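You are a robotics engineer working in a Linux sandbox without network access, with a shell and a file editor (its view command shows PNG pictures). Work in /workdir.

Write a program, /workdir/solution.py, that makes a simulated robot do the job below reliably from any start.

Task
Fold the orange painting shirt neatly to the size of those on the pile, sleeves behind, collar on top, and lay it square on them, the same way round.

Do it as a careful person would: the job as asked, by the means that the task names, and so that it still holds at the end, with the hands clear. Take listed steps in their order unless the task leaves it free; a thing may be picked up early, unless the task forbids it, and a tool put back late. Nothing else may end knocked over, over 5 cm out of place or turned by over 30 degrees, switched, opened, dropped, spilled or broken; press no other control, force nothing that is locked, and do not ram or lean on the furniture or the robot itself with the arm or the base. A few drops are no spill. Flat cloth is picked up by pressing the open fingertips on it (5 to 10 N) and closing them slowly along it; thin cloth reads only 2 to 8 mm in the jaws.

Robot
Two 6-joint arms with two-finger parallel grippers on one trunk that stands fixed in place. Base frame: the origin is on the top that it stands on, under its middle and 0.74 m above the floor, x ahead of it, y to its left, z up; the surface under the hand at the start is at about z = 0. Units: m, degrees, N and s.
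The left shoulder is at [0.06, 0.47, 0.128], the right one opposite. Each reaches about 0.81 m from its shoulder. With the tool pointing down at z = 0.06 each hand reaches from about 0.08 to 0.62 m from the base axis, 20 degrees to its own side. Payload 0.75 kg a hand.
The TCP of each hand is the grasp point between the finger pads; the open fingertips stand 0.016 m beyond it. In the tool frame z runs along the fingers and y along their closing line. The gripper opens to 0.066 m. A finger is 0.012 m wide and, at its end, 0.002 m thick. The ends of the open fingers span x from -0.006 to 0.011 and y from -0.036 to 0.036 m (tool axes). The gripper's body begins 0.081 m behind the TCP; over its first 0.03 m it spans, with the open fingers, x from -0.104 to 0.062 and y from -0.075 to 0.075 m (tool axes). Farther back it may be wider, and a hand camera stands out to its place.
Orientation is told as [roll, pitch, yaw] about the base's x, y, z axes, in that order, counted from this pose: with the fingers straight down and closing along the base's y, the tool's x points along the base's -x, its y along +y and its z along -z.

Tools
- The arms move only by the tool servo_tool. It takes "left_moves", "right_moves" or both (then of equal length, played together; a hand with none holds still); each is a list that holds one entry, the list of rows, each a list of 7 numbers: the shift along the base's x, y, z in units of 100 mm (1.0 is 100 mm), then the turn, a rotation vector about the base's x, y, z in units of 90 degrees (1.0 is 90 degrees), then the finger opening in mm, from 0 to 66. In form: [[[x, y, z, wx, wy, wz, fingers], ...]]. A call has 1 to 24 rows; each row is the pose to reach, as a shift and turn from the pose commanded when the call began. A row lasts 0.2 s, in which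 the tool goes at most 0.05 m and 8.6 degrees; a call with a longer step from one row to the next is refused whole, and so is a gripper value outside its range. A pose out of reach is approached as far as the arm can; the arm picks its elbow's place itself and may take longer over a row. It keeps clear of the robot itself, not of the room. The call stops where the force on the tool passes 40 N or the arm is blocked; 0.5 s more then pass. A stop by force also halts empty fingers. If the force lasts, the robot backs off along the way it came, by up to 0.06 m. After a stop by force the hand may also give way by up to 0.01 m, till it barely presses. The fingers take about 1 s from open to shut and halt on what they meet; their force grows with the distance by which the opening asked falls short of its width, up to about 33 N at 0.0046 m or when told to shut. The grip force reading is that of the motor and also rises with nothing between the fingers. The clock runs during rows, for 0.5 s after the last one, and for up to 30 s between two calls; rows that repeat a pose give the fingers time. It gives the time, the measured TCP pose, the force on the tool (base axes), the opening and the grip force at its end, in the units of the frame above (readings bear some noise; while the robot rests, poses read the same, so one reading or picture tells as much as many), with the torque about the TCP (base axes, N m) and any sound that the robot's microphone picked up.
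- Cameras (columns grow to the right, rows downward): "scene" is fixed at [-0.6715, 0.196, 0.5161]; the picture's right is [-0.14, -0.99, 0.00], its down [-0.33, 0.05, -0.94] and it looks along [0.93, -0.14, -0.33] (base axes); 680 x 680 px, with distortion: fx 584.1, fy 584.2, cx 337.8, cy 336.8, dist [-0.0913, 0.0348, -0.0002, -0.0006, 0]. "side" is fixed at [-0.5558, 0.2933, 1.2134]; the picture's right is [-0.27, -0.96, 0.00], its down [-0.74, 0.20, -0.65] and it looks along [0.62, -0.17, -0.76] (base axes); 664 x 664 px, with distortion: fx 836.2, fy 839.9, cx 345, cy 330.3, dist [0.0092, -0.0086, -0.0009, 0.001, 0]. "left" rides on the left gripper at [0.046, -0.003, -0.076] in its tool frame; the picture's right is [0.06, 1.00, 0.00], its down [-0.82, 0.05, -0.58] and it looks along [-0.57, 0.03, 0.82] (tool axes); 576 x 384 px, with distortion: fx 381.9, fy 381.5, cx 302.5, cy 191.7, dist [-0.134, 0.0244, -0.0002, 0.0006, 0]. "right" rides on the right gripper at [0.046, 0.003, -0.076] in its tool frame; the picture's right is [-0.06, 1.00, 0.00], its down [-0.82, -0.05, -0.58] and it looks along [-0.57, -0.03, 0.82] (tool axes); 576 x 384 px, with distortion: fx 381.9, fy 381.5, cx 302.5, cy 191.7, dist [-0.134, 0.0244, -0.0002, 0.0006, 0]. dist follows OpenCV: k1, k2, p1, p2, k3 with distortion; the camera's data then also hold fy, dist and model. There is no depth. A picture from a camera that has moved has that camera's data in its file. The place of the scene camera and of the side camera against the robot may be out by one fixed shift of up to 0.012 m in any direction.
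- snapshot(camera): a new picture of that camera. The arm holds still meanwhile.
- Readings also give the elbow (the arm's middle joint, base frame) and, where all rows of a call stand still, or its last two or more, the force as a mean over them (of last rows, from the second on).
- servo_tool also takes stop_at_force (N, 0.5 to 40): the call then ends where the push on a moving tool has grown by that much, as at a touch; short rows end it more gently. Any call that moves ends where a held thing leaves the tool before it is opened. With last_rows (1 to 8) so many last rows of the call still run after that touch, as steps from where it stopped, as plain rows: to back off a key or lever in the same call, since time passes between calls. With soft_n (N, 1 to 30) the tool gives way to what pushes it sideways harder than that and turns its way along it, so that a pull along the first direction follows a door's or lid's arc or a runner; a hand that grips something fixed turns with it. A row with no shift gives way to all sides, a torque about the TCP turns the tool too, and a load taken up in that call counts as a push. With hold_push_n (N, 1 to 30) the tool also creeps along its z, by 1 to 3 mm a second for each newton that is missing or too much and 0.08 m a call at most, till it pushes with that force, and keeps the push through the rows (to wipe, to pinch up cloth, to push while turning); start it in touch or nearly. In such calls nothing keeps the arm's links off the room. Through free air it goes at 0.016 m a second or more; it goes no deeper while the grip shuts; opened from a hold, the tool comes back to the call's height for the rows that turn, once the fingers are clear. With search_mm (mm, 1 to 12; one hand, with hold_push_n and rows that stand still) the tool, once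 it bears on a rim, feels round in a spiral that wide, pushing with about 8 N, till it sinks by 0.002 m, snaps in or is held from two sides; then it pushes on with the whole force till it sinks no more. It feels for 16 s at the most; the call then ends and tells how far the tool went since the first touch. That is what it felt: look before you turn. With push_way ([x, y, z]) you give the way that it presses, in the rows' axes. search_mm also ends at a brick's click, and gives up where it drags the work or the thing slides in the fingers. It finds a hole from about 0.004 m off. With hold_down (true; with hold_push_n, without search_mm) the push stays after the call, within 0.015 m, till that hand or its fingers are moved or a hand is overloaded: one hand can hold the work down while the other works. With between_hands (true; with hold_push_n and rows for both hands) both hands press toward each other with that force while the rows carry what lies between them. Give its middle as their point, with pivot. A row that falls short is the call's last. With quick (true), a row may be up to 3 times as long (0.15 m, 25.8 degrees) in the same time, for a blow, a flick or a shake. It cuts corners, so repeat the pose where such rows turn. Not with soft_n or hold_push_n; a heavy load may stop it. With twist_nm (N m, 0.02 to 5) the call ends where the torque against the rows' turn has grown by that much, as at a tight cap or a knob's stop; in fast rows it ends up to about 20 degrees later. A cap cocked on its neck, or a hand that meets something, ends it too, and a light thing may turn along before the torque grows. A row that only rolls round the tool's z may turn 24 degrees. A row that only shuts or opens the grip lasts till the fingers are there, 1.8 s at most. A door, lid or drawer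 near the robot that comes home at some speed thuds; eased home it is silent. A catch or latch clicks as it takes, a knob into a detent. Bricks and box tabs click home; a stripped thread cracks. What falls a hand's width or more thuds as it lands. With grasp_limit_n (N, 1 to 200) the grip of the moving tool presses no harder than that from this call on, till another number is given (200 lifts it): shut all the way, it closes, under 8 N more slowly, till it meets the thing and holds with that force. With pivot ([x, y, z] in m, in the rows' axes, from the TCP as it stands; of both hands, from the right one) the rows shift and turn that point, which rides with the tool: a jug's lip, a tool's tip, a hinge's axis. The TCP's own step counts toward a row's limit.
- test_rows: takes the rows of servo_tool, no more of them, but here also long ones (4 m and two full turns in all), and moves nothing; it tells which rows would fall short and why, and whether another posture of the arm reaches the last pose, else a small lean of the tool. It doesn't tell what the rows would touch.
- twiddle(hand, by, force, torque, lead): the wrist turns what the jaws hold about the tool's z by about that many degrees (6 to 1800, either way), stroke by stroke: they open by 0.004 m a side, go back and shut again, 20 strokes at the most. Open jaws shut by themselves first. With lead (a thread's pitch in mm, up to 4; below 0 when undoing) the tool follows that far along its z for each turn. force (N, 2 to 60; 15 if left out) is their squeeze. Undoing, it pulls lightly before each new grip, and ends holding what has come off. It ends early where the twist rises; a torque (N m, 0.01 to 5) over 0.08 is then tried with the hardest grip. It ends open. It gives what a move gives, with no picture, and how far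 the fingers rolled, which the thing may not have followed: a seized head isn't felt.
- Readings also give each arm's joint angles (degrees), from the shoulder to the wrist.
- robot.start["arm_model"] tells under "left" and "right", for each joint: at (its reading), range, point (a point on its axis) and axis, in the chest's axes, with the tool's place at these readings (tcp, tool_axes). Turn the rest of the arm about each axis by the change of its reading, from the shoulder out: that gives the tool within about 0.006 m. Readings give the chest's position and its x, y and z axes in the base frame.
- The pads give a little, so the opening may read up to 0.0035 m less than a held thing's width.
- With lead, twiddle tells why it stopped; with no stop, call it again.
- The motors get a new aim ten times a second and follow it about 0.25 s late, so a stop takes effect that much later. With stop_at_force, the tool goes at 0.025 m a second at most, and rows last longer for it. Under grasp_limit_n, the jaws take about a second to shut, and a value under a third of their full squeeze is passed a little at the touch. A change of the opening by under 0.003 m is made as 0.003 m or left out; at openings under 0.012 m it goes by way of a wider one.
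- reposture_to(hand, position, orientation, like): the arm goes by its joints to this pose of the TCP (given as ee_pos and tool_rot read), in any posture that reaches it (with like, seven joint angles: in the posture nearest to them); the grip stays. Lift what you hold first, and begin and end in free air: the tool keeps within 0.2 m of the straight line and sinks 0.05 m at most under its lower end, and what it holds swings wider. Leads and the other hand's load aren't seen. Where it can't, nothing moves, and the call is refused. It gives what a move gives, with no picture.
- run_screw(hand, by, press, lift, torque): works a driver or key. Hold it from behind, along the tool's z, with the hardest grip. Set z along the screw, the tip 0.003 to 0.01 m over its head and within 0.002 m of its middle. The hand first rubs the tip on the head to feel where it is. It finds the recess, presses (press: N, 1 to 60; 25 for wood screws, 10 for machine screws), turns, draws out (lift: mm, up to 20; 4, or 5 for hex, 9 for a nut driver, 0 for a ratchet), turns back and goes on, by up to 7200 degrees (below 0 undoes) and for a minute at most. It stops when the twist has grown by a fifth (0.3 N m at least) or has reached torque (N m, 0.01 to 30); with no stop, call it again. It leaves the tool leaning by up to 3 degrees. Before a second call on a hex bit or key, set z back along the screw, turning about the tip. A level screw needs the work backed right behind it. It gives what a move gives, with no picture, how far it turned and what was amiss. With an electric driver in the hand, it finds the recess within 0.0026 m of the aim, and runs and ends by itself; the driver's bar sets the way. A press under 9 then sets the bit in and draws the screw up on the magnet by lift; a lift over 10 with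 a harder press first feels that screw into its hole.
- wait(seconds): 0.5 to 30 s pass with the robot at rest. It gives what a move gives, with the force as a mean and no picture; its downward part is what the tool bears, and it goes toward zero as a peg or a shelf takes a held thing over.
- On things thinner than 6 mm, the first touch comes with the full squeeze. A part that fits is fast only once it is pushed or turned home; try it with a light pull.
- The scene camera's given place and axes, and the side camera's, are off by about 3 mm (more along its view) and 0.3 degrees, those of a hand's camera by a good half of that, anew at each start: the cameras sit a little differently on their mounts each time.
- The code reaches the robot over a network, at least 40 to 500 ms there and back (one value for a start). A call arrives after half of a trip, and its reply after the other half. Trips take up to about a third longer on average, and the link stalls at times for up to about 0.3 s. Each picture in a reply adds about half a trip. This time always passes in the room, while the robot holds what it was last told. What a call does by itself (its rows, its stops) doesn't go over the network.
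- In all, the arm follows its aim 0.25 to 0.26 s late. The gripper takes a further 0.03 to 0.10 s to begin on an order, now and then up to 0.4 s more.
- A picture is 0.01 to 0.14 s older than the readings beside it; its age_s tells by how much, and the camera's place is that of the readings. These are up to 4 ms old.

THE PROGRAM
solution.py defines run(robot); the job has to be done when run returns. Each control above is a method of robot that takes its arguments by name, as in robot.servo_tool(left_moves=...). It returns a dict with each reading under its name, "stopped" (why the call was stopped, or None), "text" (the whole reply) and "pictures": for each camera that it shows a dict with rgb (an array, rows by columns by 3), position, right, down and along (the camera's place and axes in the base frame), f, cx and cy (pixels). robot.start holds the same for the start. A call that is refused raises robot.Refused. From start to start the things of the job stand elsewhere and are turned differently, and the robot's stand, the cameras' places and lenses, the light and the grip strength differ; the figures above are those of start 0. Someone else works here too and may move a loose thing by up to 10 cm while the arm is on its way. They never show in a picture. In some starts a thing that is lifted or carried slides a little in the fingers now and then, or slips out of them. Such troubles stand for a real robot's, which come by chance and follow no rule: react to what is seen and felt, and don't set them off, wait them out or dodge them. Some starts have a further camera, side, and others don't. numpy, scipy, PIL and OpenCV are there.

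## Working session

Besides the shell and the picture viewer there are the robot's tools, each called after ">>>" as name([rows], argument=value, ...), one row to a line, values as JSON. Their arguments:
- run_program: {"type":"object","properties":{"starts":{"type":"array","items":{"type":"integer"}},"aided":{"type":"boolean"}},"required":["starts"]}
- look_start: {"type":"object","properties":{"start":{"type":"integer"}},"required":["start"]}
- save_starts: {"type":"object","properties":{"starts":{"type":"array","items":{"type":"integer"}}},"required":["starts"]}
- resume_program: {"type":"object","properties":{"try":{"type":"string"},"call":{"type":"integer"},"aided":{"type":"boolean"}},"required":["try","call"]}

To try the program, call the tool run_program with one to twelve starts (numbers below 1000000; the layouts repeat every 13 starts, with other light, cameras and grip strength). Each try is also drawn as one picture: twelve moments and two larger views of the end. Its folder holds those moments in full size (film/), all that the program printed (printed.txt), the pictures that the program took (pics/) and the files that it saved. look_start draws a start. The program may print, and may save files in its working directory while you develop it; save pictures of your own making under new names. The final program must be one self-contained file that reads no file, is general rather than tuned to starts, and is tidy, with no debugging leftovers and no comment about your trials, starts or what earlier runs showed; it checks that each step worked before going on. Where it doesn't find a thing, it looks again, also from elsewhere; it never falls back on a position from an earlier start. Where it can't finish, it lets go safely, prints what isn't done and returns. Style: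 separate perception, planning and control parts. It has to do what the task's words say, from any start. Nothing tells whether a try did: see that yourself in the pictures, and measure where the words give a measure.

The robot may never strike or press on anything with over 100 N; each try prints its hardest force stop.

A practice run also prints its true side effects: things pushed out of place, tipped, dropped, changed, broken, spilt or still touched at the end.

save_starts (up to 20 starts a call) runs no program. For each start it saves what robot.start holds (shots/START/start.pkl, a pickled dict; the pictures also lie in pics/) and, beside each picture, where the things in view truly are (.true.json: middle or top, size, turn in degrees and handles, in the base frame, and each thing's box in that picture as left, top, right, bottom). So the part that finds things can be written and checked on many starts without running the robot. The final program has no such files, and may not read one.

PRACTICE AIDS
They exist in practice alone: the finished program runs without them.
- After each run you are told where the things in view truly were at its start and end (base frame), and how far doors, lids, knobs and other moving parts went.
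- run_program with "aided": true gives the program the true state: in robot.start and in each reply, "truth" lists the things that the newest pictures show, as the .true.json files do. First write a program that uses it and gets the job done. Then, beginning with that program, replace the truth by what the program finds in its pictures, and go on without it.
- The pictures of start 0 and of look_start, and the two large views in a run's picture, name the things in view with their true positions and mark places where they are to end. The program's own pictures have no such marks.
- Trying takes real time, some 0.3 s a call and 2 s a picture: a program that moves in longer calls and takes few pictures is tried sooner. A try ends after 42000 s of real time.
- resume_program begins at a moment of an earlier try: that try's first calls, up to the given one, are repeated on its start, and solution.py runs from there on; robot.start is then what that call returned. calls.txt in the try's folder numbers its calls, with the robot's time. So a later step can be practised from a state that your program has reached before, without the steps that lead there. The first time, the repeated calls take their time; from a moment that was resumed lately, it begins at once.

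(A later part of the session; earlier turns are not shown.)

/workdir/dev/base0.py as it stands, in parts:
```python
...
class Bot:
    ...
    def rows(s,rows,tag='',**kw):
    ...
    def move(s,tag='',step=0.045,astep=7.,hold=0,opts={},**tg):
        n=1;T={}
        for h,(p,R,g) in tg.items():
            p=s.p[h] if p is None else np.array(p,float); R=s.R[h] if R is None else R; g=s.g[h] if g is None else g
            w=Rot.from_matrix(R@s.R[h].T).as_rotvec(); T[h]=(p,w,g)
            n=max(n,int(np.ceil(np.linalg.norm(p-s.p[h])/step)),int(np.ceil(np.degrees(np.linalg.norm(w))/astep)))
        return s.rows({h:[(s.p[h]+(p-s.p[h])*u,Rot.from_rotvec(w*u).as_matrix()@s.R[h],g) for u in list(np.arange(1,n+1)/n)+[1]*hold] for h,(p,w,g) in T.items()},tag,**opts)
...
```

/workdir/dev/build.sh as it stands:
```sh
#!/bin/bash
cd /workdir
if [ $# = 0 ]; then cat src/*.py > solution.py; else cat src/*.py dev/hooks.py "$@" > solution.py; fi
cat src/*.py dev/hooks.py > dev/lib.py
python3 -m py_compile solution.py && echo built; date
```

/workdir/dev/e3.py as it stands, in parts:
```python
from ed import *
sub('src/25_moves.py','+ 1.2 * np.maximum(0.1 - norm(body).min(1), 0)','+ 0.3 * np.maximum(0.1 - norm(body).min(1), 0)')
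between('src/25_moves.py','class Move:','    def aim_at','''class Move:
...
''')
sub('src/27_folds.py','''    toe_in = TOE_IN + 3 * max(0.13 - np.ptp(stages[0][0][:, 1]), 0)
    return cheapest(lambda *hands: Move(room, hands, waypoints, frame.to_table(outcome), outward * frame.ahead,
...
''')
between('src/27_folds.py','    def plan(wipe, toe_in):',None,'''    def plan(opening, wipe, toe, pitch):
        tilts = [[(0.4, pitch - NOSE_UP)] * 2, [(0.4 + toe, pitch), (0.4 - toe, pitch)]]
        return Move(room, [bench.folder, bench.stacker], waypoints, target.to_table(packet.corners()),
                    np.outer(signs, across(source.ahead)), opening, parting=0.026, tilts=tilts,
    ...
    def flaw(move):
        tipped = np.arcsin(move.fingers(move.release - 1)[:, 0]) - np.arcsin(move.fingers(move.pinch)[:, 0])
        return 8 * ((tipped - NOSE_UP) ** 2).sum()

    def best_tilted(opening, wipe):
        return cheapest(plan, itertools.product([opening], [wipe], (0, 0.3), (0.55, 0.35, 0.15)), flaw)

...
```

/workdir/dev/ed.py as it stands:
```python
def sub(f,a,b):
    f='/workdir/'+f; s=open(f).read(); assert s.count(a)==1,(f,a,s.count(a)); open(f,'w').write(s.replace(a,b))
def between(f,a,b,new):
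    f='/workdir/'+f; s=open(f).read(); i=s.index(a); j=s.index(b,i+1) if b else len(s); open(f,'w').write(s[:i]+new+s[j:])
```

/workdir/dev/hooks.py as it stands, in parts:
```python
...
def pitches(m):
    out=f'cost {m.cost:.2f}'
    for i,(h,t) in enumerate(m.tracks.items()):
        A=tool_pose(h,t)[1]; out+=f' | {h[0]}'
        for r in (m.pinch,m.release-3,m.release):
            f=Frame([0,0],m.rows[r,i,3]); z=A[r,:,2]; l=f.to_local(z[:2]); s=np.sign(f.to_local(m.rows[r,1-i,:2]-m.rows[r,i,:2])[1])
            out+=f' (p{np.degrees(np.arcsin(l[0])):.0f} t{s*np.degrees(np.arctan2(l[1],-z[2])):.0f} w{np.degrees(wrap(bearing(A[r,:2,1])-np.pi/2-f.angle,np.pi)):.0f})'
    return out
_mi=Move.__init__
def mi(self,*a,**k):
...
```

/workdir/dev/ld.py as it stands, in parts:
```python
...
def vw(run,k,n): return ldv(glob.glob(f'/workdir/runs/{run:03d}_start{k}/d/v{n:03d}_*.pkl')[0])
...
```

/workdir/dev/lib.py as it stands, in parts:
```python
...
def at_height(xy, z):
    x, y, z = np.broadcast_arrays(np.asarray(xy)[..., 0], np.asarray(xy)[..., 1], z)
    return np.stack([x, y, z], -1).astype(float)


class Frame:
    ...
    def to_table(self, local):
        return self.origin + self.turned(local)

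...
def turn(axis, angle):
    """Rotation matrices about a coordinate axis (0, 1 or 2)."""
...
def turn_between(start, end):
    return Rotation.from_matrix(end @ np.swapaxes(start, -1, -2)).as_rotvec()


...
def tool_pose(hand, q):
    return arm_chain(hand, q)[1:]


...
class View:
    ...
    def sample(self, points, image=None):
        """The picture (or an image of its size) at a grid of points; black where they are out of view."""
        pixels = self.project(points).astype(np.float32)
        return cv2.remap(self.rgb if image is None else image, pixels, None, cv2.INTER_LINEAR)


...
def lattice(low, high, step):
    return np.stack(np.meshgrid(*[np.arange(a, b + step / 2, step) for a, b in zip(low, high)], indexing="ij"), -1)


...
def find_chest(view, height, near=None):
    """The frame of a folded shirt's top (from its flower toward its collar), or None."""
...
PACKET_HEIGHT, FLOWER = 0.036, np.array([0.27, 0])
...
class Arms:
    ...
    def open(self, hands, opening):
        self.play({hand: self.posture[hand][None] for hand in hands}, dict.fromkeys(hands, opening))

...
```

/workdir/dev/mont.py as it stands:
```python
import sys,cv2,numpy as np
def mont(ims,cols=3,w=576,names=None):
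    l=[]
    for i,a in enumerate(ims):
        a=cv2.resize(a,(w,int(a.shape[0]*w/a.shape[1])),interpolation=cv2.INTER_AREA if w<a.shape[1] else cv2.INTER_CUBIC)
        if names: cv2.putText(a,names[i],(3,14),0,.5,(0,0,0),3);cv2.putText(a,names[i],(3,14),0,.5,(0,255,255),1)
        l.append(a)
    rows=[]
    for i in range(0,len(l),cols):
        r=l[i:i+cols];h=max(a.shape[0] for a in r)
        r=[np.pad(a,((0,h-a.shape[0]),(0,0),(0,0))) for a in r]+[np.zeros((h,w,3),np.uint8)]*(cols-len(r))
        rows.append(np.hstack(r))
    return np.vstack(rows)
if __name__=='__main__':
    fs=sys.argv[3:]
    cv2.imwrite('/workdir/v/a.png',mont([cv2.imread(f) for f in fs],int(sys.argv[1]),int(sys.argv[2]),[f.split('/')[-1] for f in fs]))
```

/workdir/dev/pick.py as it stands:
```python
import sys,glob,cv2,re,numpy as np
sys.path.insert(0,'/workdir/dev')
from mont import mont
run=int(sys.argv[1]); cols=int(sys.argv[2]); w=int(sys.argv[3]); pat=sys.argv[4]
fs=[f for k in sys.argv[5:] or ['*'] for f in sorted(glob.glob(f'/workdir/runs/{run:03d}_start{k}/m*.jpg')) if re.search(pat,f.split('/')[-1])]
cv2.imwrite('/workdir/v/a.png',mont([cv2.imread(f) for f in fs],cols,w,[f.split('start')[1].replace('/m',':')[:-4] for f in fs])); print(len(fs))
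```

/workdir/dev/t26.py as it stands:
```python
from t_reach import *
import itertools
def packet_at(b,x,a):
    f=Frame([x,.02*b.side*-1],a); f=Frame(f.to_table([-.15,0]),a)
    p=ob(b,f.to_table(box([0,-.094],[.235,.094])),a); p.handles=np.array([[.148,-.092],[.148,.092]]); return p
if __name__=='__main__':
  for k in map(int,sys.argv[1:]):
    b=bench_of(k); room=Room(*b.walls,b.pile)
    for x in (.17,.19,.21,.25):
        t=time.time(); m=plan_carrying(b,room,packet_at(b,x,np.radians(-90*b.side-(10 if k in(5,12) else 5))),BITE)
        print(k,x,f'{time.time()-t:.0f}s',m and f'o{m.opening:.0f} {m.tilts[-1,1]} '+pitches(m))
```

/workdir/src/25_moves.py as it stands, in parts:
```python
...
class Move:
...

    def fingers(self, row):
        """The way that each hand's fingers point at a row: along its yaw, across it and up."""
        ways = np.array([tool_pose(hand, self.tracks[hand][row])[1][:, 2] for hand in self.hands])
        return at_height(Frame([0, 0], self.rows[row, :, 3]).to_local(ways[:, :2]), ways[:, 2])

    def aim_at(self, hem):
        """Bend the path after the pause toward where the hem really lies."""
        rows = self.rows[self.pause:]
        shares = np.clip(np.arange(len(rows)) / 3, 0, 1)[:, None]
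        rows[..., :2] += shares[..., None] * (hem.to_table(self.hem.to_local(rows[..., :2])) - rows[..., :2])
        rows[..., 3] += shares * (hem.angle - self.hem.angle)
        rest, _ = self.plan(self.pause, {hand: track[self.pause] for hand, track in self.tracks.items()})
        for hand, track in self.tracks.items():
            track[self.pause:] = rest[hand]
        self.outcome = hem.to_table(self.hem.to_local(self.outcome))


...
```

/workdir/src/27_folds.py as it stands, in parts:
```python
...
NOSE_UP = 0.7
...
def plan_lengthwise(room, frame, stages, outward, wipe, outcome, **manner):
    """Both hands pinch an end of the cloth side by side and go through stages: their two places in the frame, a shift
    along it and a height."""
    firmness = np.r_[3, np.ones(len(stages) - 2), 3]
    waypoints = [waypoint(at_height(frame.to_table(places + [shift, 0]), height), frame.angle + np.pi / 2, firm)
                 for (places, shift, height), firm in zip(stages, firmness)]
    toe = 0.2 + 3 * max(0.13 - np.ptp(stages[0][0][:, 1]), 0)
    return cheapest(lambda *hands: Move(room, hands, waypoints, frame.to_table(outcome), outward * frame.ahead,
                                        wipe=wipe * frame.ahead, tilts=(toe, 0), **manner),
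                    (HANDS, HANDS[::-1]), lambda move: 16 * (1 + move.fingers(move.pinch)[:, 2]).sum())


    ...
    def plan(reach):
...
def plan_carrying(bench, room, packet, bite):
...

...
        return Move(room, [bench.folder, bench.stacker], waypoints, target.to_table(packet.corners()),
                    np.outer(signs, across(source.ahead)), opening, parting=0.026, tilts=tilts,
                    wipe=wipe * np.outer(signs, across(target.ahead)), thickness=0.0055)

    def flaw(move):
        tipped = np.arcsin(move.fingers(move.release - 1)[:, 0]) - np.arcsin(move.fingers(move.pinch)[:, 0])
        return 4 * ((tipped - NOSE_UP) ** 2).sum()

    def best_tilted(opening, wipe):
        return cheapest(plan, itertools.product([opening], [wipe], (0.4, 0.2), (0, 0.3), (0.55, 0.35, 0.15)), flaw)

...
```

```bash
cd /workdir/dev; cat > e4.py <<'EOF'
from ed import *
sub('src/27_folds.py','''    def plan(opening, wipe, toe, pitch):
        tilts = [[(0.4, pitch - NOSE_UP)] * 2, [(0.4 + toe, pitch), (0.4 - toe, pitch)]]
''','''    def plan(opening, wipe, toe, shift, pitch):
        tilts = [[(toe, pitch - NOSE_UP)] * 2, [(0.4 + shift, pitch), (0.4 - shift, pitch)]]
''')
sub('src/27_folds.py','return 8 * ((tipped','return 4 * ((tipped')
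sub('src/27_folds.py','itertools.product([opening], [wipe], (0, 0.3), (0.55, 0.35, 0.15))','itertools.product([opening], [wipe], (0.4, 0.2), (0, 0.3), (0.55, 0.35, 0.15))')
EOF
python3 e4.py; ./build.sh dev/x9.py
export OMP_NUM_THREADS=1 OPENBLAS_NUM_THREADS=1; ./py t26.py 0 1 3 4 5 > /tmp/a.txt 2>&1 & ./py t26.py 7 8 9 10 > /tmp/b.txt 2>&1; wait; cat /tmp/a.txt /tmp/b.txt
```

```text
built
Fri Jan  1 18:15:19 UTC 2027
0 0.17 7s o60 [0.4  0.55] cost 2.13 | l (p-10 t12 w1) (p26 t25 w-7) (p26 t25 w-7) | r (p-22 t4 w27) (p26 t25 w7) (p22 t24 w7)
0 0.19 7s o60 [0.4  0.55] cost 1.26 | l (p-10 t12 w1) (p26 t25 w-7) (p26 t25 w-7) | r (p21 t8 w-7) (p40 t27 w7) (p40 t27 w7)
0 0.21 7s o60 [0.4  0.55] cost 1.26 | l (p-5 t11 w1) (p26 t25 w-7) (p26 t25 w-7) | r (p28 t11 w-1) (p40 t27 w7) (p40 t27 w7)
0 0.25 7s o60 [0.4  0.35] cost 1.63 | l (p-3 t11 w2) (p15 t23 w-4) (p15 t23 w-4) | r (p-27 t13 w-5) (p19 t24 w4) (p19 t24 w4)
1 0.17 7s o60 [0.1  0.55] cost 2.22 | l (p-10 t12 w1) (p19 t42 w-13) (p19 t42 w-13) | r (p-22 t5 w26) (p2 t5 w2) (p-8 t3 w4)
1 0.19 6s o60 [0.4  0.55] cost 1.47 | l (p-3 t23 w2) (p21 t29 w-8) (p21 t27 w-8) | r (p-52 t25 w-2) (p-14 t13 w15) (p-17 t2 w25)
1 0.21 6s o60 [0.1  0.55] cost 1.12 | l (p0 t23 w2) (p19 t42 w-13) (p19 t42 w-13) | r (p-42 t24 w-2) (p16 t5 w4) (p1 t-1 w12)
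1 0.25 7s o60 [0.1  0.55] cost 1.60 | l (p-0 t11 w1) (p19 t42 w-13) (p19 t42 w-13) | r (p-25 t12 w-1) (p16 t5 w4) (p1 t-1 w12)
3 0.17 7s o60 [0.1  0.55] cost 1.85 | l (p-10 t12 w1) (p11 t66 w-28) (p15 t57 w-21) | r (p-22 t5 w26) (p26 t6 w2) (p26 t6 w2)
3 0.19 7s o60 [0.1  0.55] cost 1.78 | l (p-10 t12 w1) (p11 t66 w-28) (p15 t57 w-21) | r (p21 t8 w-7) (p47 t-6 w-25) (p52 t-13 w-25)
3 0.21 7s o60 [0.1  0.55] cost 1.81 | l (p-5 t11 w1) (p11 t66 w-28) (p15 t57 w-21) | r (p-14 t9 w22) (p26 t6 w2) (p26 t6 w2)
3 0.25 7s o60 [0.1  0.35] cost 1.87 | l (p-3 t11 w2) (p3 t62 w-16) (p6 t54 w-13) | r (p-27 t13 w-5) (p32 t0 w-21) (p34 t-1 w-21)
4 0.17 5s o60 [0.4  0.55] cost 2.44 | l (p-10 t12 w1) (p26 t25 w-7) (p30 t31 w-9) | r (p-22 t5 w27) (p26 t25 w7) (p26 t25 w7)
4 0.19 6s o60 [0.1  0.15] cost 1.27 | l (p-6 t23 w7) (p11 t44 w-6) (p17 t50 w-11) | r (p-49 t26 w-1) (p9 t6 w0) (p9 t6 w0)
4 0.21 6s o60 [0.4  0.35] cost 1.57 | l (p-6 t11 w2) (p25 t31 w-7) (p30 t37 w-10) | r (p-32 t13 w-5) (p19 t24 w4) (p19 t24 w4)
4 0.25 6s o60 [0.4  0.35] cost 1.53 | l (p5 t22 w4) (p25 t31 w-7) (p30 t37 w-10) | r (p-28 t25 w-4) (p19 t24 w4) (p19 t24 w4)
5 0.17 7s o60 [0.1  0.55] cost 0.58 | r (p-18 t22 w-5) (p-0 t64 w-29) (p11 t54 w-23) | l (p-13 t23 w-2) (p26 t6 w2) (p17 t5 w4)
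5 0.19 6s o60 [0.1  0.15] cost 0.37 | r (p-22 t24 w7) (p-5 t54 w-8) (p6 t43 w-3) | l (p-31 t25 w-7) (p9 t6 w0) (p7 t6 w0)
5 0.21 6s o60 [0.1  0.35] cost 0.33 | r (p-19 t24 w4) (p0 t60 w-15) (p8 t49 w-7) | l (p-19 t24 w-4) (p20 t6 w1) (p10 t6 w1)
5 0.25 6s o60 [0.1  0.35] cost 0.33 | r (p-19 t24 w4) (p0 t60 w-15) (p8 t49 w-7) | l (p-19 t24 w-4) (p20 t6 w1) (p10 t6 w1)
7 0.17 6s o60 [0.4  0.55] cost 2.15 | l (p-10 t12 w1) (p20 t33 w-10) (p21 t26 w-7) | r (p-22 t5 w27) (p26 t25 w7) (p26 t25 w7)
7 0.19 6s o60 [0.1  0.35] cost 1.02 | l (p-5 t23 w4) (p8 t40 w-9) (p8 t40 w-9) | r (p-48 t22 w2) (p20 t6 w1) (p20 t6 w1)
7 0.21 7s o60 [0.1  0.15] cost 1.33 | l (p-9 t11 w3) (p3 t40 w-4) (p3 t40 w-4) | r (p-33 t13 w-6) (p14 t6 w0) (p14 t6 w0)
7 0.25 7s o60 [0.4  0.55] cost 1.68 | l (p-0 t11 w1) (p20 t33 w-10) (p21 t26 w-7) | r (p-25 t12 w-1) (p21 t26 w-2) (p26 t26 w-9)
8 0.17 6s o60 [0.1  0.55] cost 1.98 | l (p-10 t12 w1) (p23 t49 w-16) (p24 t44 w-14) | r (p-22 t5 w26) (p31 t6 w2) (p31 t6 w2)
8 0.19 7s o60 [0.4  0.55] cost 1.70 | l (p-10 t12 w1) (p25 t49 w-17) (p26 t45 w-15) | r (p21 t8 w-7) (p51 t16 w-16) (p53 t10 w-24)
8 0.21 6s o60 [0.4  0.55] cost 1.75 | l (p-5 t11 w1) (p25 t49 w-17) (p26 t45 w-15) | r (p28 t11 w-1) (p51 t16 w-16) (p53 t10 w-24)
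8 0.25 6s o60 [0.1  0.55] cost 1.20 | l (p6 t23 w2) (p28 t50 w-16) (p29 t46 w-14) | r (p-27 t24 w-2) (p25 t6 w2) (p27 t6 w2)
9 0.17 6s o60 [0.1  0.55] cost 2.08 | l (p-10 t12 w1) (p30 t46 w-14) (p32 t52 w-18) | r (p-22 t5 w26) (p31 t6 w2) (p31 t6 w2)
9 0.19 6s o60 [0.1  0.15] cost 1.16 | l (p-6 t23 w7) (p15 t54 w-12) (p22 t60 w-18) | r (p-49 t26 w-1) (p9 t6 w0) (p9 t6 w0)
9 0.21 6s o60 [0.1  0.35] cost 1.37 | l (p-6 t11 w2) (p22 t50 w-14) (p25 t56 w-18) | r (p-32 t13 w-5) (p20 t6 w1) (p20 t6 w1)
9 0.25 6s o60 [0.4  0.55] cost 1.42 | l (p6 t23 w2) (p38 t43 w-14) (p40 t49 w-17) | r (p-27 t24 w-2) (p25 t25 w6) (p19 t25 w1)
10 0.17 6s o60 [0.1  0.55] cost 1.93 | l (p-10 t12 w1) (p12 t52 w-17) (p19 t42 w-13) | r (p-22 t5 w26) (p31 t6 w2) (p31 t6 w2)
10 0.19 7s o60 [0.4  0.55] cost 1.95 | l (p-10 t12 w1) (p9 t50 w-13) (p15 t40 w-11) | r (p-17 t7 w26) (p21 t24 w7) (p21 t24 w7)
10 0.21 6s o60 [0.4  0.55] cost 1.93 | l (p-5 t11 w1) (p9 t50 w-13) (p15 t40 w-11) | r (p-14 t9 w22) (p21 t24 w7) (p21 t24 w7)
10 0.25 7s o60 [0.1  0.55] cost 1.53 | l (p-0 t11 w1) (p12 t52 w-17) (p19 t42 w-13) | r (p-25 t12 w-1) (p19 t8 w-7) (p27 t8 w-13)
```

```bash
cd /workdir/dev; cat > e5.py <<'EOF'
from ed import *
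between('src/25_moves.py','    def fingers(self, row):','    def aim_at','''    def axes_at(self, row):
        """The axes of each hand's tool at a row, as seen from the row's yaw."""
        return turn(2, -self.rows[row, :, 3]) @ [tool_pose(hand, self.tracks[hand][row])[1] for hand in self.hands]

''')
sub('src/27_folds.py','move.fingers(move.pinch)[:, 2]).sum())','move.axes_at(move.pinch)[:, 2, 2]).sum())')
between('src/27_folds.py','        tipped = np','    def best_tilted','''        turned = turn_between(move.axes_at(move.pinch), move.axes_at(move.release - 1))
        return ((turned + [0, NOSE_UP, 0]) ** 2 @ [0.5, 4, 10]).sum()

''')
sub('dev/hooks.py','''    return out
_mi''','''    return out+' rel '+str(np.degrees(turn_between(m.axes_at(m.pinch),m.axes_at(m.release-1))*[1,-1,1]).round().astype(int).tolist()).replace(' ','')
_mi''')
EOF
python3 e5.py; ./build.sh dev/x9.py
export OMP_NUM_THREADS=1 OPENBLAS_NUM_THREADS=1; ./py t26.py 0 1 3 4 5 > /tmp/a.txt 2>&1 & ./py t26.py 7 8 9 10 12 > /tmp/b.txt 2>&1; wait; cat /tmp/a.txt /tmp/b.txt | sed -E 's/\) \(p[^)]*\) \(/) (/g'
```

```text
built
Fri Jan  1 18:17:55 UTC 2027
0 0.17 6s o60 [0.4  0.55] cost 1.73 | l (p-5 t23 w2) (p26 t25 w-7) | r (p26 t4 w-29) (p40 t27 w7) rel [[0,31,5],[1,22,27]]
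0 0.19 6s o60 [0.4  0.55] cost 1.26 | l (p-10 t12 w1) (p26 t25 w-7) | r (p21 t8 w-7) (p40 t27 w7) rel [[-12,36,4],[11,22,7]]
0 0.21 6s o60 [0.4  0.55] cost 1.26 | l (p-5 t11 w1) (p26 t25 w-7) | r (p28 t11 w-1) (p40 t27 w7) rel [[-12,32,2],[11,14,3]]
0 0.25 6s o60 [0.4  0.55] cost 1.52 | l (p-0 t11 w1) (p26 t25 w-7) | r (p21 t11 w-0) (p40 t27 w7) rel [[-11,27,1],[11,21,0]]
1 0.17 6s o60 [0.4  0.15] cost 2.08 | l (p-9 t23 w7) (p6 t33 w-4) | r (p29 t1 w-21) (p54 t-19 w-30) rel [[-11,18,-1],[4,24,-7]]
1 0.19 6s o60 [0.1  0.55] cost 1.16 | l (p-3 t23 w2) (p19 t42 w-13) | r (p-50 t25 w-2) (p1 t-1 w12) rel [[-17,26,1],[-17,58,-1]]
1 0.21 6s o60 [0.1  0.55] cost 1.12 | l (p0 t23 w2) (p19 t42 w-13) | r (p-42 t24 w-2) (p1 t-1 w12) rel [[-17,23,-1],[-18,50,1]]
1 0.25 6s o60 [0.1  0.55] cost 1.32 | l (p6 t23 w2) (p19 t42 w-13) | r (p-27 t24 w-2) (p1 t-1 w12) rel [[-16,17,-4],[-20,35,5]]
3 0.17 6s o60 [0.1  0.55] cost 2.17 | l (p-5 t23 w2) (p15 t57 w-21) | r (p26 t4 w-29) (p52 t-13 w-25) rel [[-34,25,1],[-9,26,-6]]
3 0.19 6s o60 [0.1  0.55] cost 1.78 | l (p-10 t12 w1) (p15 t57 w-21) | r (p21 t8 w-7) (p52 t-13 w-25) rel [[-46,29,2],[1,31,-26]]
3 0.21 6s o60 [0.1  0.55] cost 1.81 | l (p-5 t11 w1) (p15 t57 w-21) | r (p-14 t9 w22) (p26 t6 w2) rel [[-46,25,-1],[-1,37,-26]]
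3 0.25 6s o60 [0.1  0.15] cost 1.83 | l (p-3 t11 w3) (p1 t52 w-5) | r (p-28 t12 w-6) (p29 t-2 w-20) rel [[-43,6,-3],[-13,54,-21]]
4 0.17 5s o60 [0.1  0.55] cost 1.70 | l (p-5 t23 w2) (p24 t43 w-13) | r (p26 t4 w-29) (p36 t7 w2) rel [[-17,31,5],[-14,12,27]]
4 0.19 5s o60 [0.1  0.55] cost 1.32 | l (p-10 t12 w1) (p24 t43 w-13) | r (p21 t8 w-7) (p36 t7 w2) rel [[-29,36,4],[-6,16,6]]
4 0.21 5s o60 [0.4  0.35] cost 1.57 | l (p-6 t11 w2) (p30 t37 w-10) | r (p-32 t13 w-5) (p19 t24 w4) rel [[-21,37,4],[11,52,-7]]
4 0.25 5s o60 [0.4  0.35] cost 1.87 | l (p-3 t11 w2) (p30 t37 w-10) | r (p-27 t13 w-5) (p19 t24 w4) rel [[-21,34,2],[11,47,-5]]
5 0.17 6s o60 [0.1  0.55] cost 0.58 | r (p-18 t22 w-5) (p11 t54 w-23) | l (p-13 t23 w-2) (p17 t5 w4) rel [[-35,29,8],[-17,35,-5]]
5 0.19 6s o60 [0.1  0.55] cost 0.45 | r (p-18 t23 w2) (p11 t54 w-23) | l (p-13 t23 w-2) (p17 t5 w4) rel [[-34,33,3],[-17,35,-5]]
5 0.21 6s o60 [0.1  0.55] cost 0.39 | r (p-17 t23 w2) (p11 t54 w-23) | l (p-13 t23 w-2) (p17 t5 w4) rel [[-34,32,2],[-17,35,-5]]
5 0.25 6s o60 [0.1  0.15] cost 0.29 | r (p-17 t24 w7) (p6 t43 w-3) | l (p-31 t25 w-7) (p7 t6 w0) rel [[-22,22,5],[-17,40,-3]]
7 0.17 6s o60 [0.4  0.55] cost 1.97 | l (p-5 t23 w2) (p21 t26 w-7) | r (p26 t4 w-29) (p26 t26 w-9) rel [[-4,27,3],[11,5,22]]
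7 0.19 6s o60 [0.1  0.55] cost 1.17 | l (p-10 t12 w1) (p14 t41 w-13) | r (p21 t8 w-7) (p22 t6 w2) rel [[-29,27,0],[-5,6,8]]
7 0.21 6s o60 [0.1  0.15] cost 1.33 | l (p-9 t11 w3) (p3 t40 w-4) | r (p-33 t13 w-6) (p14 t6 w0) rel [[-29,14,0],[-6,47,0]]
7 0.25 6s o60 [0.1  0.55] cost 1.44 | l (p-0 t11 w1) (p14 t41 w-13) | r (p-25 t12 w-1) (p21 t6 w2) rel [[-28,18,-4],[-5,50,-5]]
8 0.17 6s o60 [0.4  0.35] cost 1.69 | l (p-6 t23 w4) (p21 t45 w-11) | r (p30 t5 w-20) (p49 t9 w-20) rel [[-21,30,5],[7,18,-3]]
8 0.19 6s o60 [0.1  0.55] cost 1.20 | l (p-10 t12 w1) (p24 t44 w-14) | r (p21 t8 w-7) (p27 t6 w2) rel [[-31,36,5],[-5,6,8]]
8 0.21 6s o60 [0.1  0.15] cost 1.46 | l (p-9 t11 w3) (p8 t45 w-5) | r (p-33 t13 w-6) (p18 t5 w-3) rel [[-35,19,3],[-6,50,-1]]
8 0.25 6s o60 [0.1  0.55] cost 1.48 | l (p-0 t11 w1) (p29 t46 w-14) | r (p-25 t12 w-1) (p27 t6 w2) rel [[-31,32,2],[-5,52,-5]]
9 0.17 6s o60 [0.1  0.35] cost 1.31 | l (p-6 t23 w4) (p25 t56 w-18) | r (p30 t5 w-20) (p24 t6 w1) rel [[-30,36,6],[-10,-3,21]]
9 0.19 6s o60 [0.1  0.15] cost 1.16 | l (p-6 t23 w7) (p22 t60 w-18) | r (p-49 t26 w-1) (p9 t6 w0) rel [[-35,31,5],[-18,56,-15]]
9 0.21 5s o60 [0.1  0.35] cost 1.37 | l (p-6 t11 w2) (p25 t56 w-18) | r (p-32 t13 w-5) (p20 t6 w1) rel [[-41,36,5],[-6,52,-2]]
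9 0.25 6s o60 [0.1  0.35] cost 1.33 | l (p5 t22 w4) (p25 t56 w-18) | r (p-28 t25 w-4) (p20 t6 w1) rel [[-29,26,-1],[-17,48,-7]]
10 0.17 6s o60 [0.4  0.15] cost 1.75 | l (p-9 t23 w7) (p1 t33 w-2) | r (p29 t1 w-21) (p31 t11 w-27) rel [[-13,11,-3],[13,1,-1]]
10 0.19 6s o60 [0.1  0.55] cost 1.28 | l (p-10 t12 w1) (p19 t42 w-13) | r (p21 t8 w-7) (p27 t8 w-13) rel [[-31,30,2],[1,3,-3]]
10 0.21 6s o60 [0.1  0.15] cost 1.39 | l (p-9 t11 w3) (p-2 t40 w-4) | r (p-33 t13 w-6) (p20 t4 w-10) rel [[-29,9,-2],[-9,50,-11]]
10 0.25 6s o60 [0.1  0.35] cost 1.53 | l (p-3 t11 w2) (p8 t40 w-9) | r (p-27 t13 w-5) (p22 t6 w-11) rel [[-29,14,-3],[-7,45,-12]]
12 0.17 6s o60 [0.4  0.15] cost 0.43 | r (p-21 t13 w-2) (p7 t25 w-2) | l (p-45 t14 w-3) (p-2 t23 w-1) rel [[-15,24,11],[11,42,-9]]
12 0.19 6s o60 [0.1  0.15] cost 0.22 | r (p-22 t24 w7) (p8 t40 w-4) | l (p-26 t25 w-7) (p14 t6 w0) rel [[-17,30,8],[-17,40,-3]]
12 0.21 6s o60 [0.1  0.15] cost 0.14 | r (p-21 t24 w7) (p8 t40 w-4) | l (p-26 t25 w-7) (p14 t6 w0) rel [[-17,29,7],[-17,40,-3]]
12 0.25 6s o60 [0.1  0.15] cost 0.13 | r (p-17 t24 w7) (p8 t40 w-4) | l (p-26 t25 w-7) (p14 t6 w0) rel [[-17,27,6],[-17,40,-3]]
```

```bash
cd /workdir/dev; ./py pick.py 23 8 240 'packet|BAD[0-9]'
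```

```text
37
```

View /workdir/v/a.png

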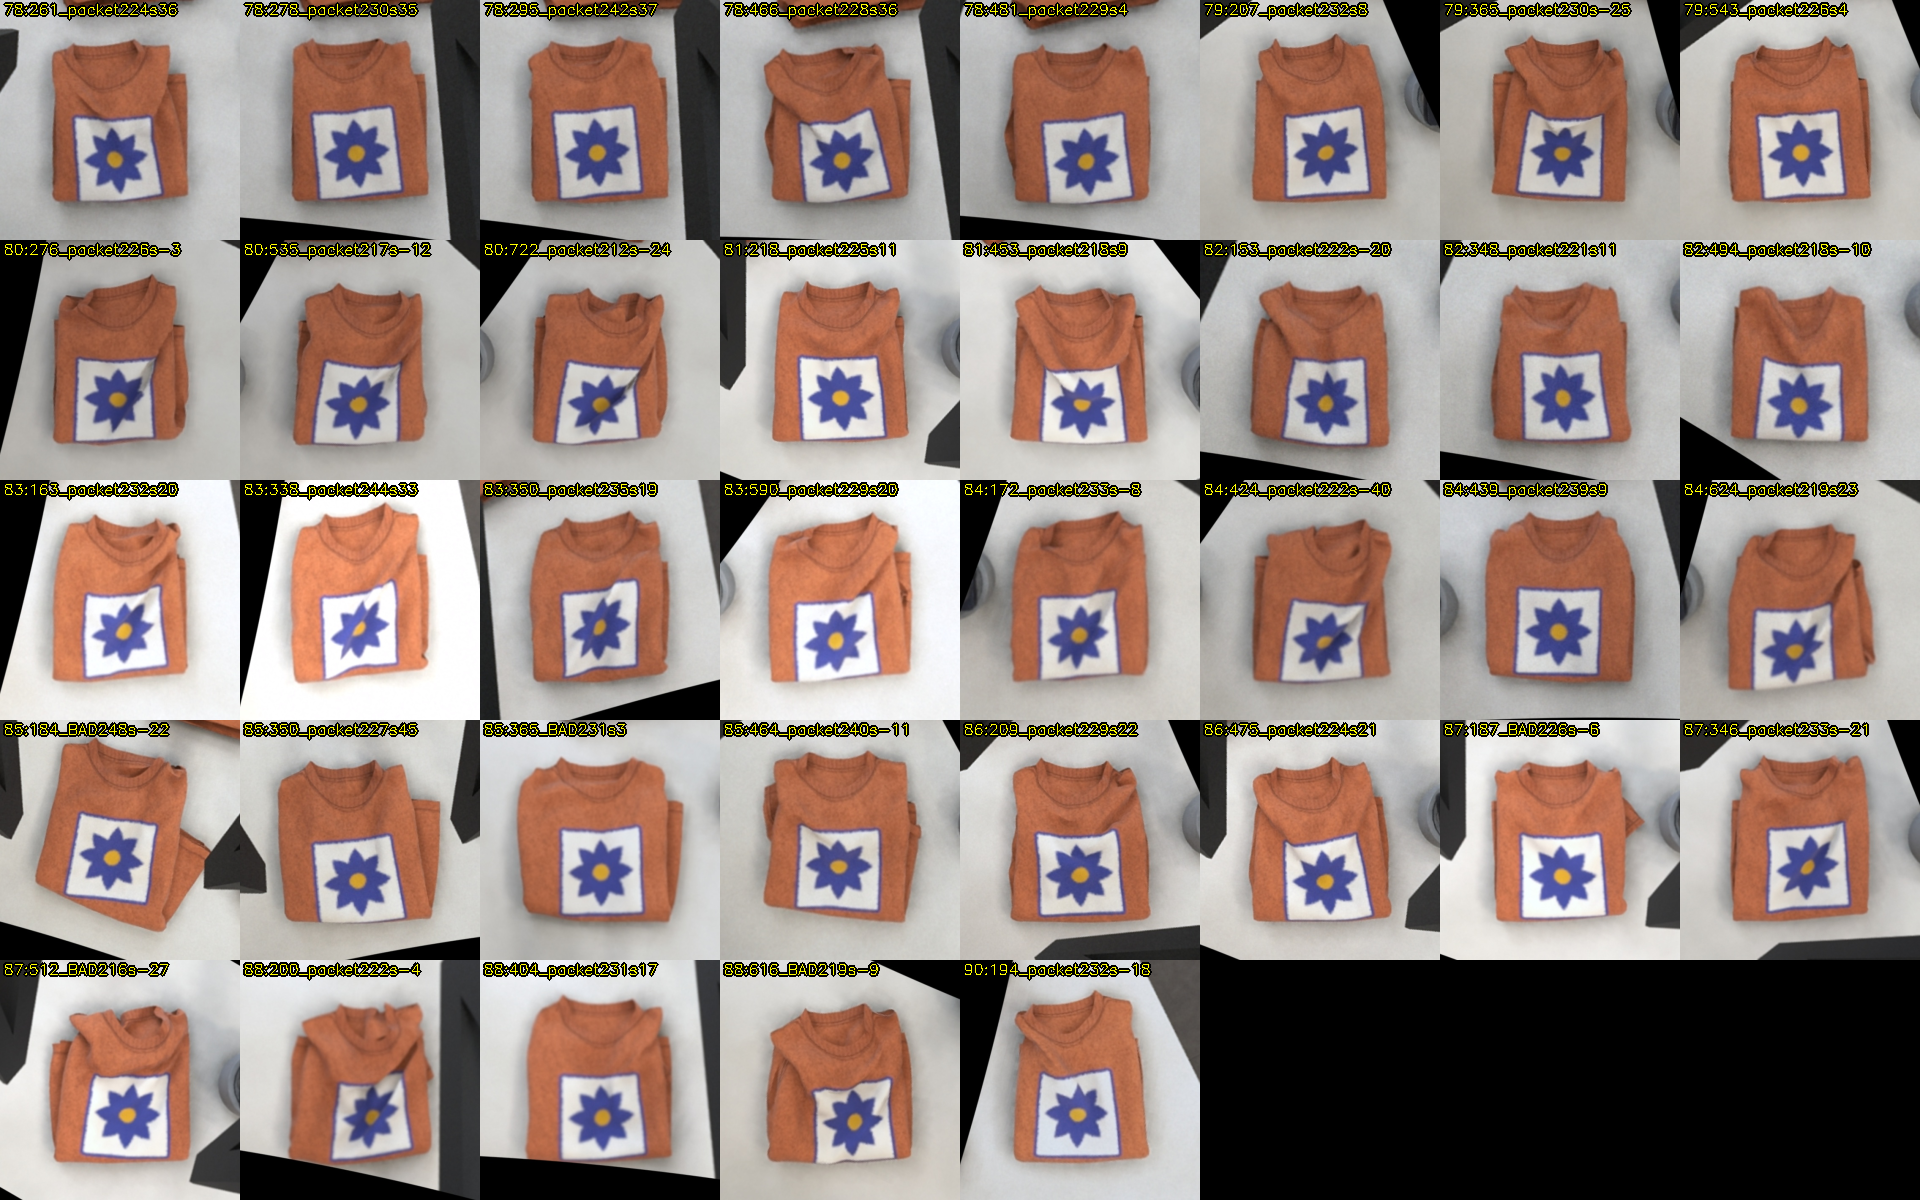

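```bash
cd /workdir/dev; cat ld.py; sed -n 1,110p ../src/10_seeing.py
```

```text
import sys,glob,pickle,os
sys.path.insert(0,'/workdir/dev')
from lib import *
from mont import mont
def ldv(f):
    d=pickle.load(open(f,'rb')); v=View.__new__(View); v.__dict__.update(d); v.rgb=cv2.imdecode(d['rgb'],1); return v
def vw(run,k,n): return ldv(glob.glob(f'/workdir/runs/{run:03d}_start{k}/d/v{n:03d}_*.pkl')[0])
def patch(v,c,ang,w,h,z=.004,s=.001):
    """picture up = heading ang"""
    i,j=np.indices((int(h/s),int(w/s))); u=heading(ang)
    P=np.asarray(c)[:2]+((h/2-i*s)[...,None])*u+((w/2-j*s)[...,None])*across(u)
    return v.sample(at_height(P,z))[...,::-1].copy()
def grid(a,step=50):
    a=a.copy(); a[::step,::3]=(0,255,255); a[::3,::step]=(0,255,255); return a
def sight_of(run,k,n):
    nos,h,b=pickle.load(open(f'/workdir/runs/{run:03d}_start{k}/d/look{n:03d}.pkl','rb'))
    s=Sight(unpack_bench(b),h)
    for i in nos: s.add(vw(run,k,i))
    return s
def looks(run):
    import re
    return sorted((int(re.search(r'start(\d+)',f).group(1)),int(re.search(r'look(\d+)',f).group(1))) for f in glob.glob(f'/workdir/runs/{run:03d}_start*/d/look*.pkl'))
def cached(run):
    """(k,n,sight,truth) for all looks"""
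    import zlib
    out=[]; os.makedirs('/tmp/c',exist_ok=True)
    for k,n in looks(run):
        f=f'/tmp/c/{run}_{k}_{n}.z'
        if not os.path.exists(f):
            s=sight_of(run,k,n); t=next((t for t in s.views[-1].truth or [] if 'painting' in t['name']),None)
            open(f,'wb').write(zlib.compress(pickle.dumps((s.rgb,s.quality.astype(np.float16),s.height,pack_bench(s.bench),t)),1))
        rgb,q,h,b,t=pickle.loads(zlib.decompress(open(f,'rb').read()))
        s=Sight(unpack_bench(b),h); s.rgb=rgb; s.quality=q.astype(float); s.trace_cloth()
        yield k,n,s,t
# ======================================================================================
# Perception: colours, the map of the table and the calibration of the arms
# ======================================================================================

CELL = 0.002
MAP_ORIGIN = np.array([-0.26, -0.66])
MAP_SHAPE = (490, 660)
MAP_XY = MAP_ORIGIN + CELL * np.stack(np.indices(MAP_SHAPE), -1)


def to_cells(xy):
    return (np.asarray(xy)[..., :2] - MAP_ORIGIN) / CELL


def read_map(layer, xy):
    cells = to_cells(xy)
    return ndimage.map_coordinates(layer, cells.reshape(-1, 2).T, order=1, mode="nearest").reshape(cells.shape[:-1])


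def polygon_mask(polygon):
    mask = np.zeros(MAP_SHAPE, np.uint8)
    cv2.fillPoly(mask, [np.rint(to_cells(polygon)[:, ::-1] * 8).astype(np.int32)], 1, shift=3)
    return mask > 0


def depth_inside(mask):
    """How far each cell lies inside the mask; below zero outside it."""
    inside = cv2.distanceTransform(mask.astype(np.uint8), cv2.DIST_L2, 5)
    outside = cv2.distanceTransform((~mask).astype(np.uint8), cv2.DIST_L2, 5)
    return CELL * np.where(mask, inside - 0.5, 0.5 - outside)


def disc(radius):
    return cv2.getStructuringElement(cv2.MORPH_ELLIPSE, (2 * radius + 1, 2 * radius + 1))


def morph(mask, operation, radius):
    return cv2.morphologyEx(mask.astype(np.uint8), operation, disc(radius)) > 0


def blobs(mask, least):
    """The connected parts of a mask that have at least so many cells, the largest first."""
    _, labels, stats, _ = cv2.connectedComponentsWithStats(mask.astype(np.uint8))
    sizes = stats[1:, cv2.CC_STAT_AREA]
    return [labels == i + 1 for i in np.argsort(-sizes) if sizes[i] >= least]


def outline(mask):
    contours, _ = cv2.findContours(mask.astype(np.uint8), cv2.RETR_EXTERNAL, cv2.CHAIN_APPROX_NONE)
    return MAP_ORIGIN + CELL * max(contours, key=len)[:, 0, ::-1]


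def hull(points):
    """The convex hull, counter-clockwise."""
    return cv2.convexHull(np.float32(points))[:, 0].astype(float)


def box(low, high):
    return np.array([[low[0], low[1]], [high[0], low[1]], [high[0], high[1]], [low[0], high[1]]])


def lattice(low, high, step):
    return np.stack(np.meshgrid(*[np.arange(a, b + step / 2, step) for a, b in zip(low, high)], indexing="ij"), -1)


def around(polygon, step):
    """Points all round a polygon, at most step apart."""
    return np.concatenate([np.linspace(a, b, int(np.ceil(norm(b - a) / step)), endpoint=False)
                           for a, b in zip(polygon, np.roll(polygon, -1, 0))])


class WhiteBalance:
    """Takes a camera's colour cast out of its pictures, going by the white table."""

    def __init__(self):
        self.casts = []

    def apply(self, view):
        colours = view.sample(at_height(lattice([0.1, -0.5], [0.38, 0.5], 0.01), 0)).reshape(-1, 3).astype(float)
        colours = colours[colours.min(1) > 20]
        if len(colours) > 300:
            colours = colours[colours[:, 1] >= np.percentile(colours[:, 1], 60)]
            self.casts.append(np.median(colours / colours[:, 1:2], 0))
        if self.casts:
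            view.rgb = np.clip(view.rgb / np.median(self.casts, 0), 0, 255).astype(np.uint8)


def is_orange(rgb):
    hue, saturation, value = cv2.split(cv2.cvtColor(rgb, cv2.COLOR_RGB2HSV))
    return ((hue < 14) | (hue > 176)) & (saturation > 80) & (value > 42)


def is_blue(rgb):
    red, green, blue = cv2.split(rgb.astype(np.float32))
    return (blue > 1.36 * green + 6) & (blue > 1.15 * red) & (blue > 70)


def clear_of_fingers(view):
    """Where the picture is not covered by the open fingers of its own hand (255), with a rim of zeros."""
    mask = np.zeros(view.rgb.shape[:2], np.uint8)
    mask[3:-3, 3:-3] = 255
    for finger in ([(0, 124), (184, 85), (190, 130), (92, 384), (0, 384)],
                   [(576, 145), (428, 100), (417, 144), (494, 384), (576, 384)]):
        corners = np.array(finger)
        if view.hand == "right":
            corners[:, 0] = 606 - corners[:, 0]
            corners[corners[:, 0] == 30] += (-30, 9)
        cv2.fillPoly(mask, [corners.astype(np.int32)], 0)
    return mask
```

```bash
cd /workdir/dev; cat > t30.py <<'EOF'
from ld import *
import re
def items(runs):
    for run in runs:
      for D in sorted(glob.glob(f'/workdir/runs/{run:03d}_start*/')):
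        k=int(re.search(r'start(\d+)',D).group(1)); v=None
        for l in open(D+'log.txt'):
            if re.match(r'#\d+ view',l): v=l
            if l.startswith(('PACKET','TOP')) and ' C ' in v:
                n=int(re.match(r'#(\d+)',v).group(1)); top=float(re.search(r'(\S+) C ',v).group(1)); piled=l.startswith('TOP')
                V=vw(run,k,n); H=PACKET_HEIGHT+.036*piled
                near=np.array(next(t for t in V.truth if 'painting' in t['name'])['corners'])[:,:2].mean(0)
                c=find_chest(V,H,near)
                if c: yield run,k,n,piled,top-.042*piled,V,c,H
if __name__=='__main__':
    R=[(r,k,n,p,t,V.sample(at_height(c.to_table(lattice([-.07,-.11],[.19,.11],.001)),H))) for r,k,n,p,t,V,c,H in items(map(int,sys.argv[1:]))]
    pickle.dump(R,open('/tmp/prints.pkl','wb')); print(len(R),sum(x[3] for x in R))
    R=sorted([x for x in R if not x[3]],key=lambda x:x[4])
    cv2.imwrite('/workdir/v/a.png',mont([x[5][::-1,::-1,::-1].copy() for x in R],14,140,[f'{x[1]}:{x[2]} {x[4]*1e3:.0f}' for x in R]))
EOF
./py t30.py 21 22 23
```

```text
92 32
```

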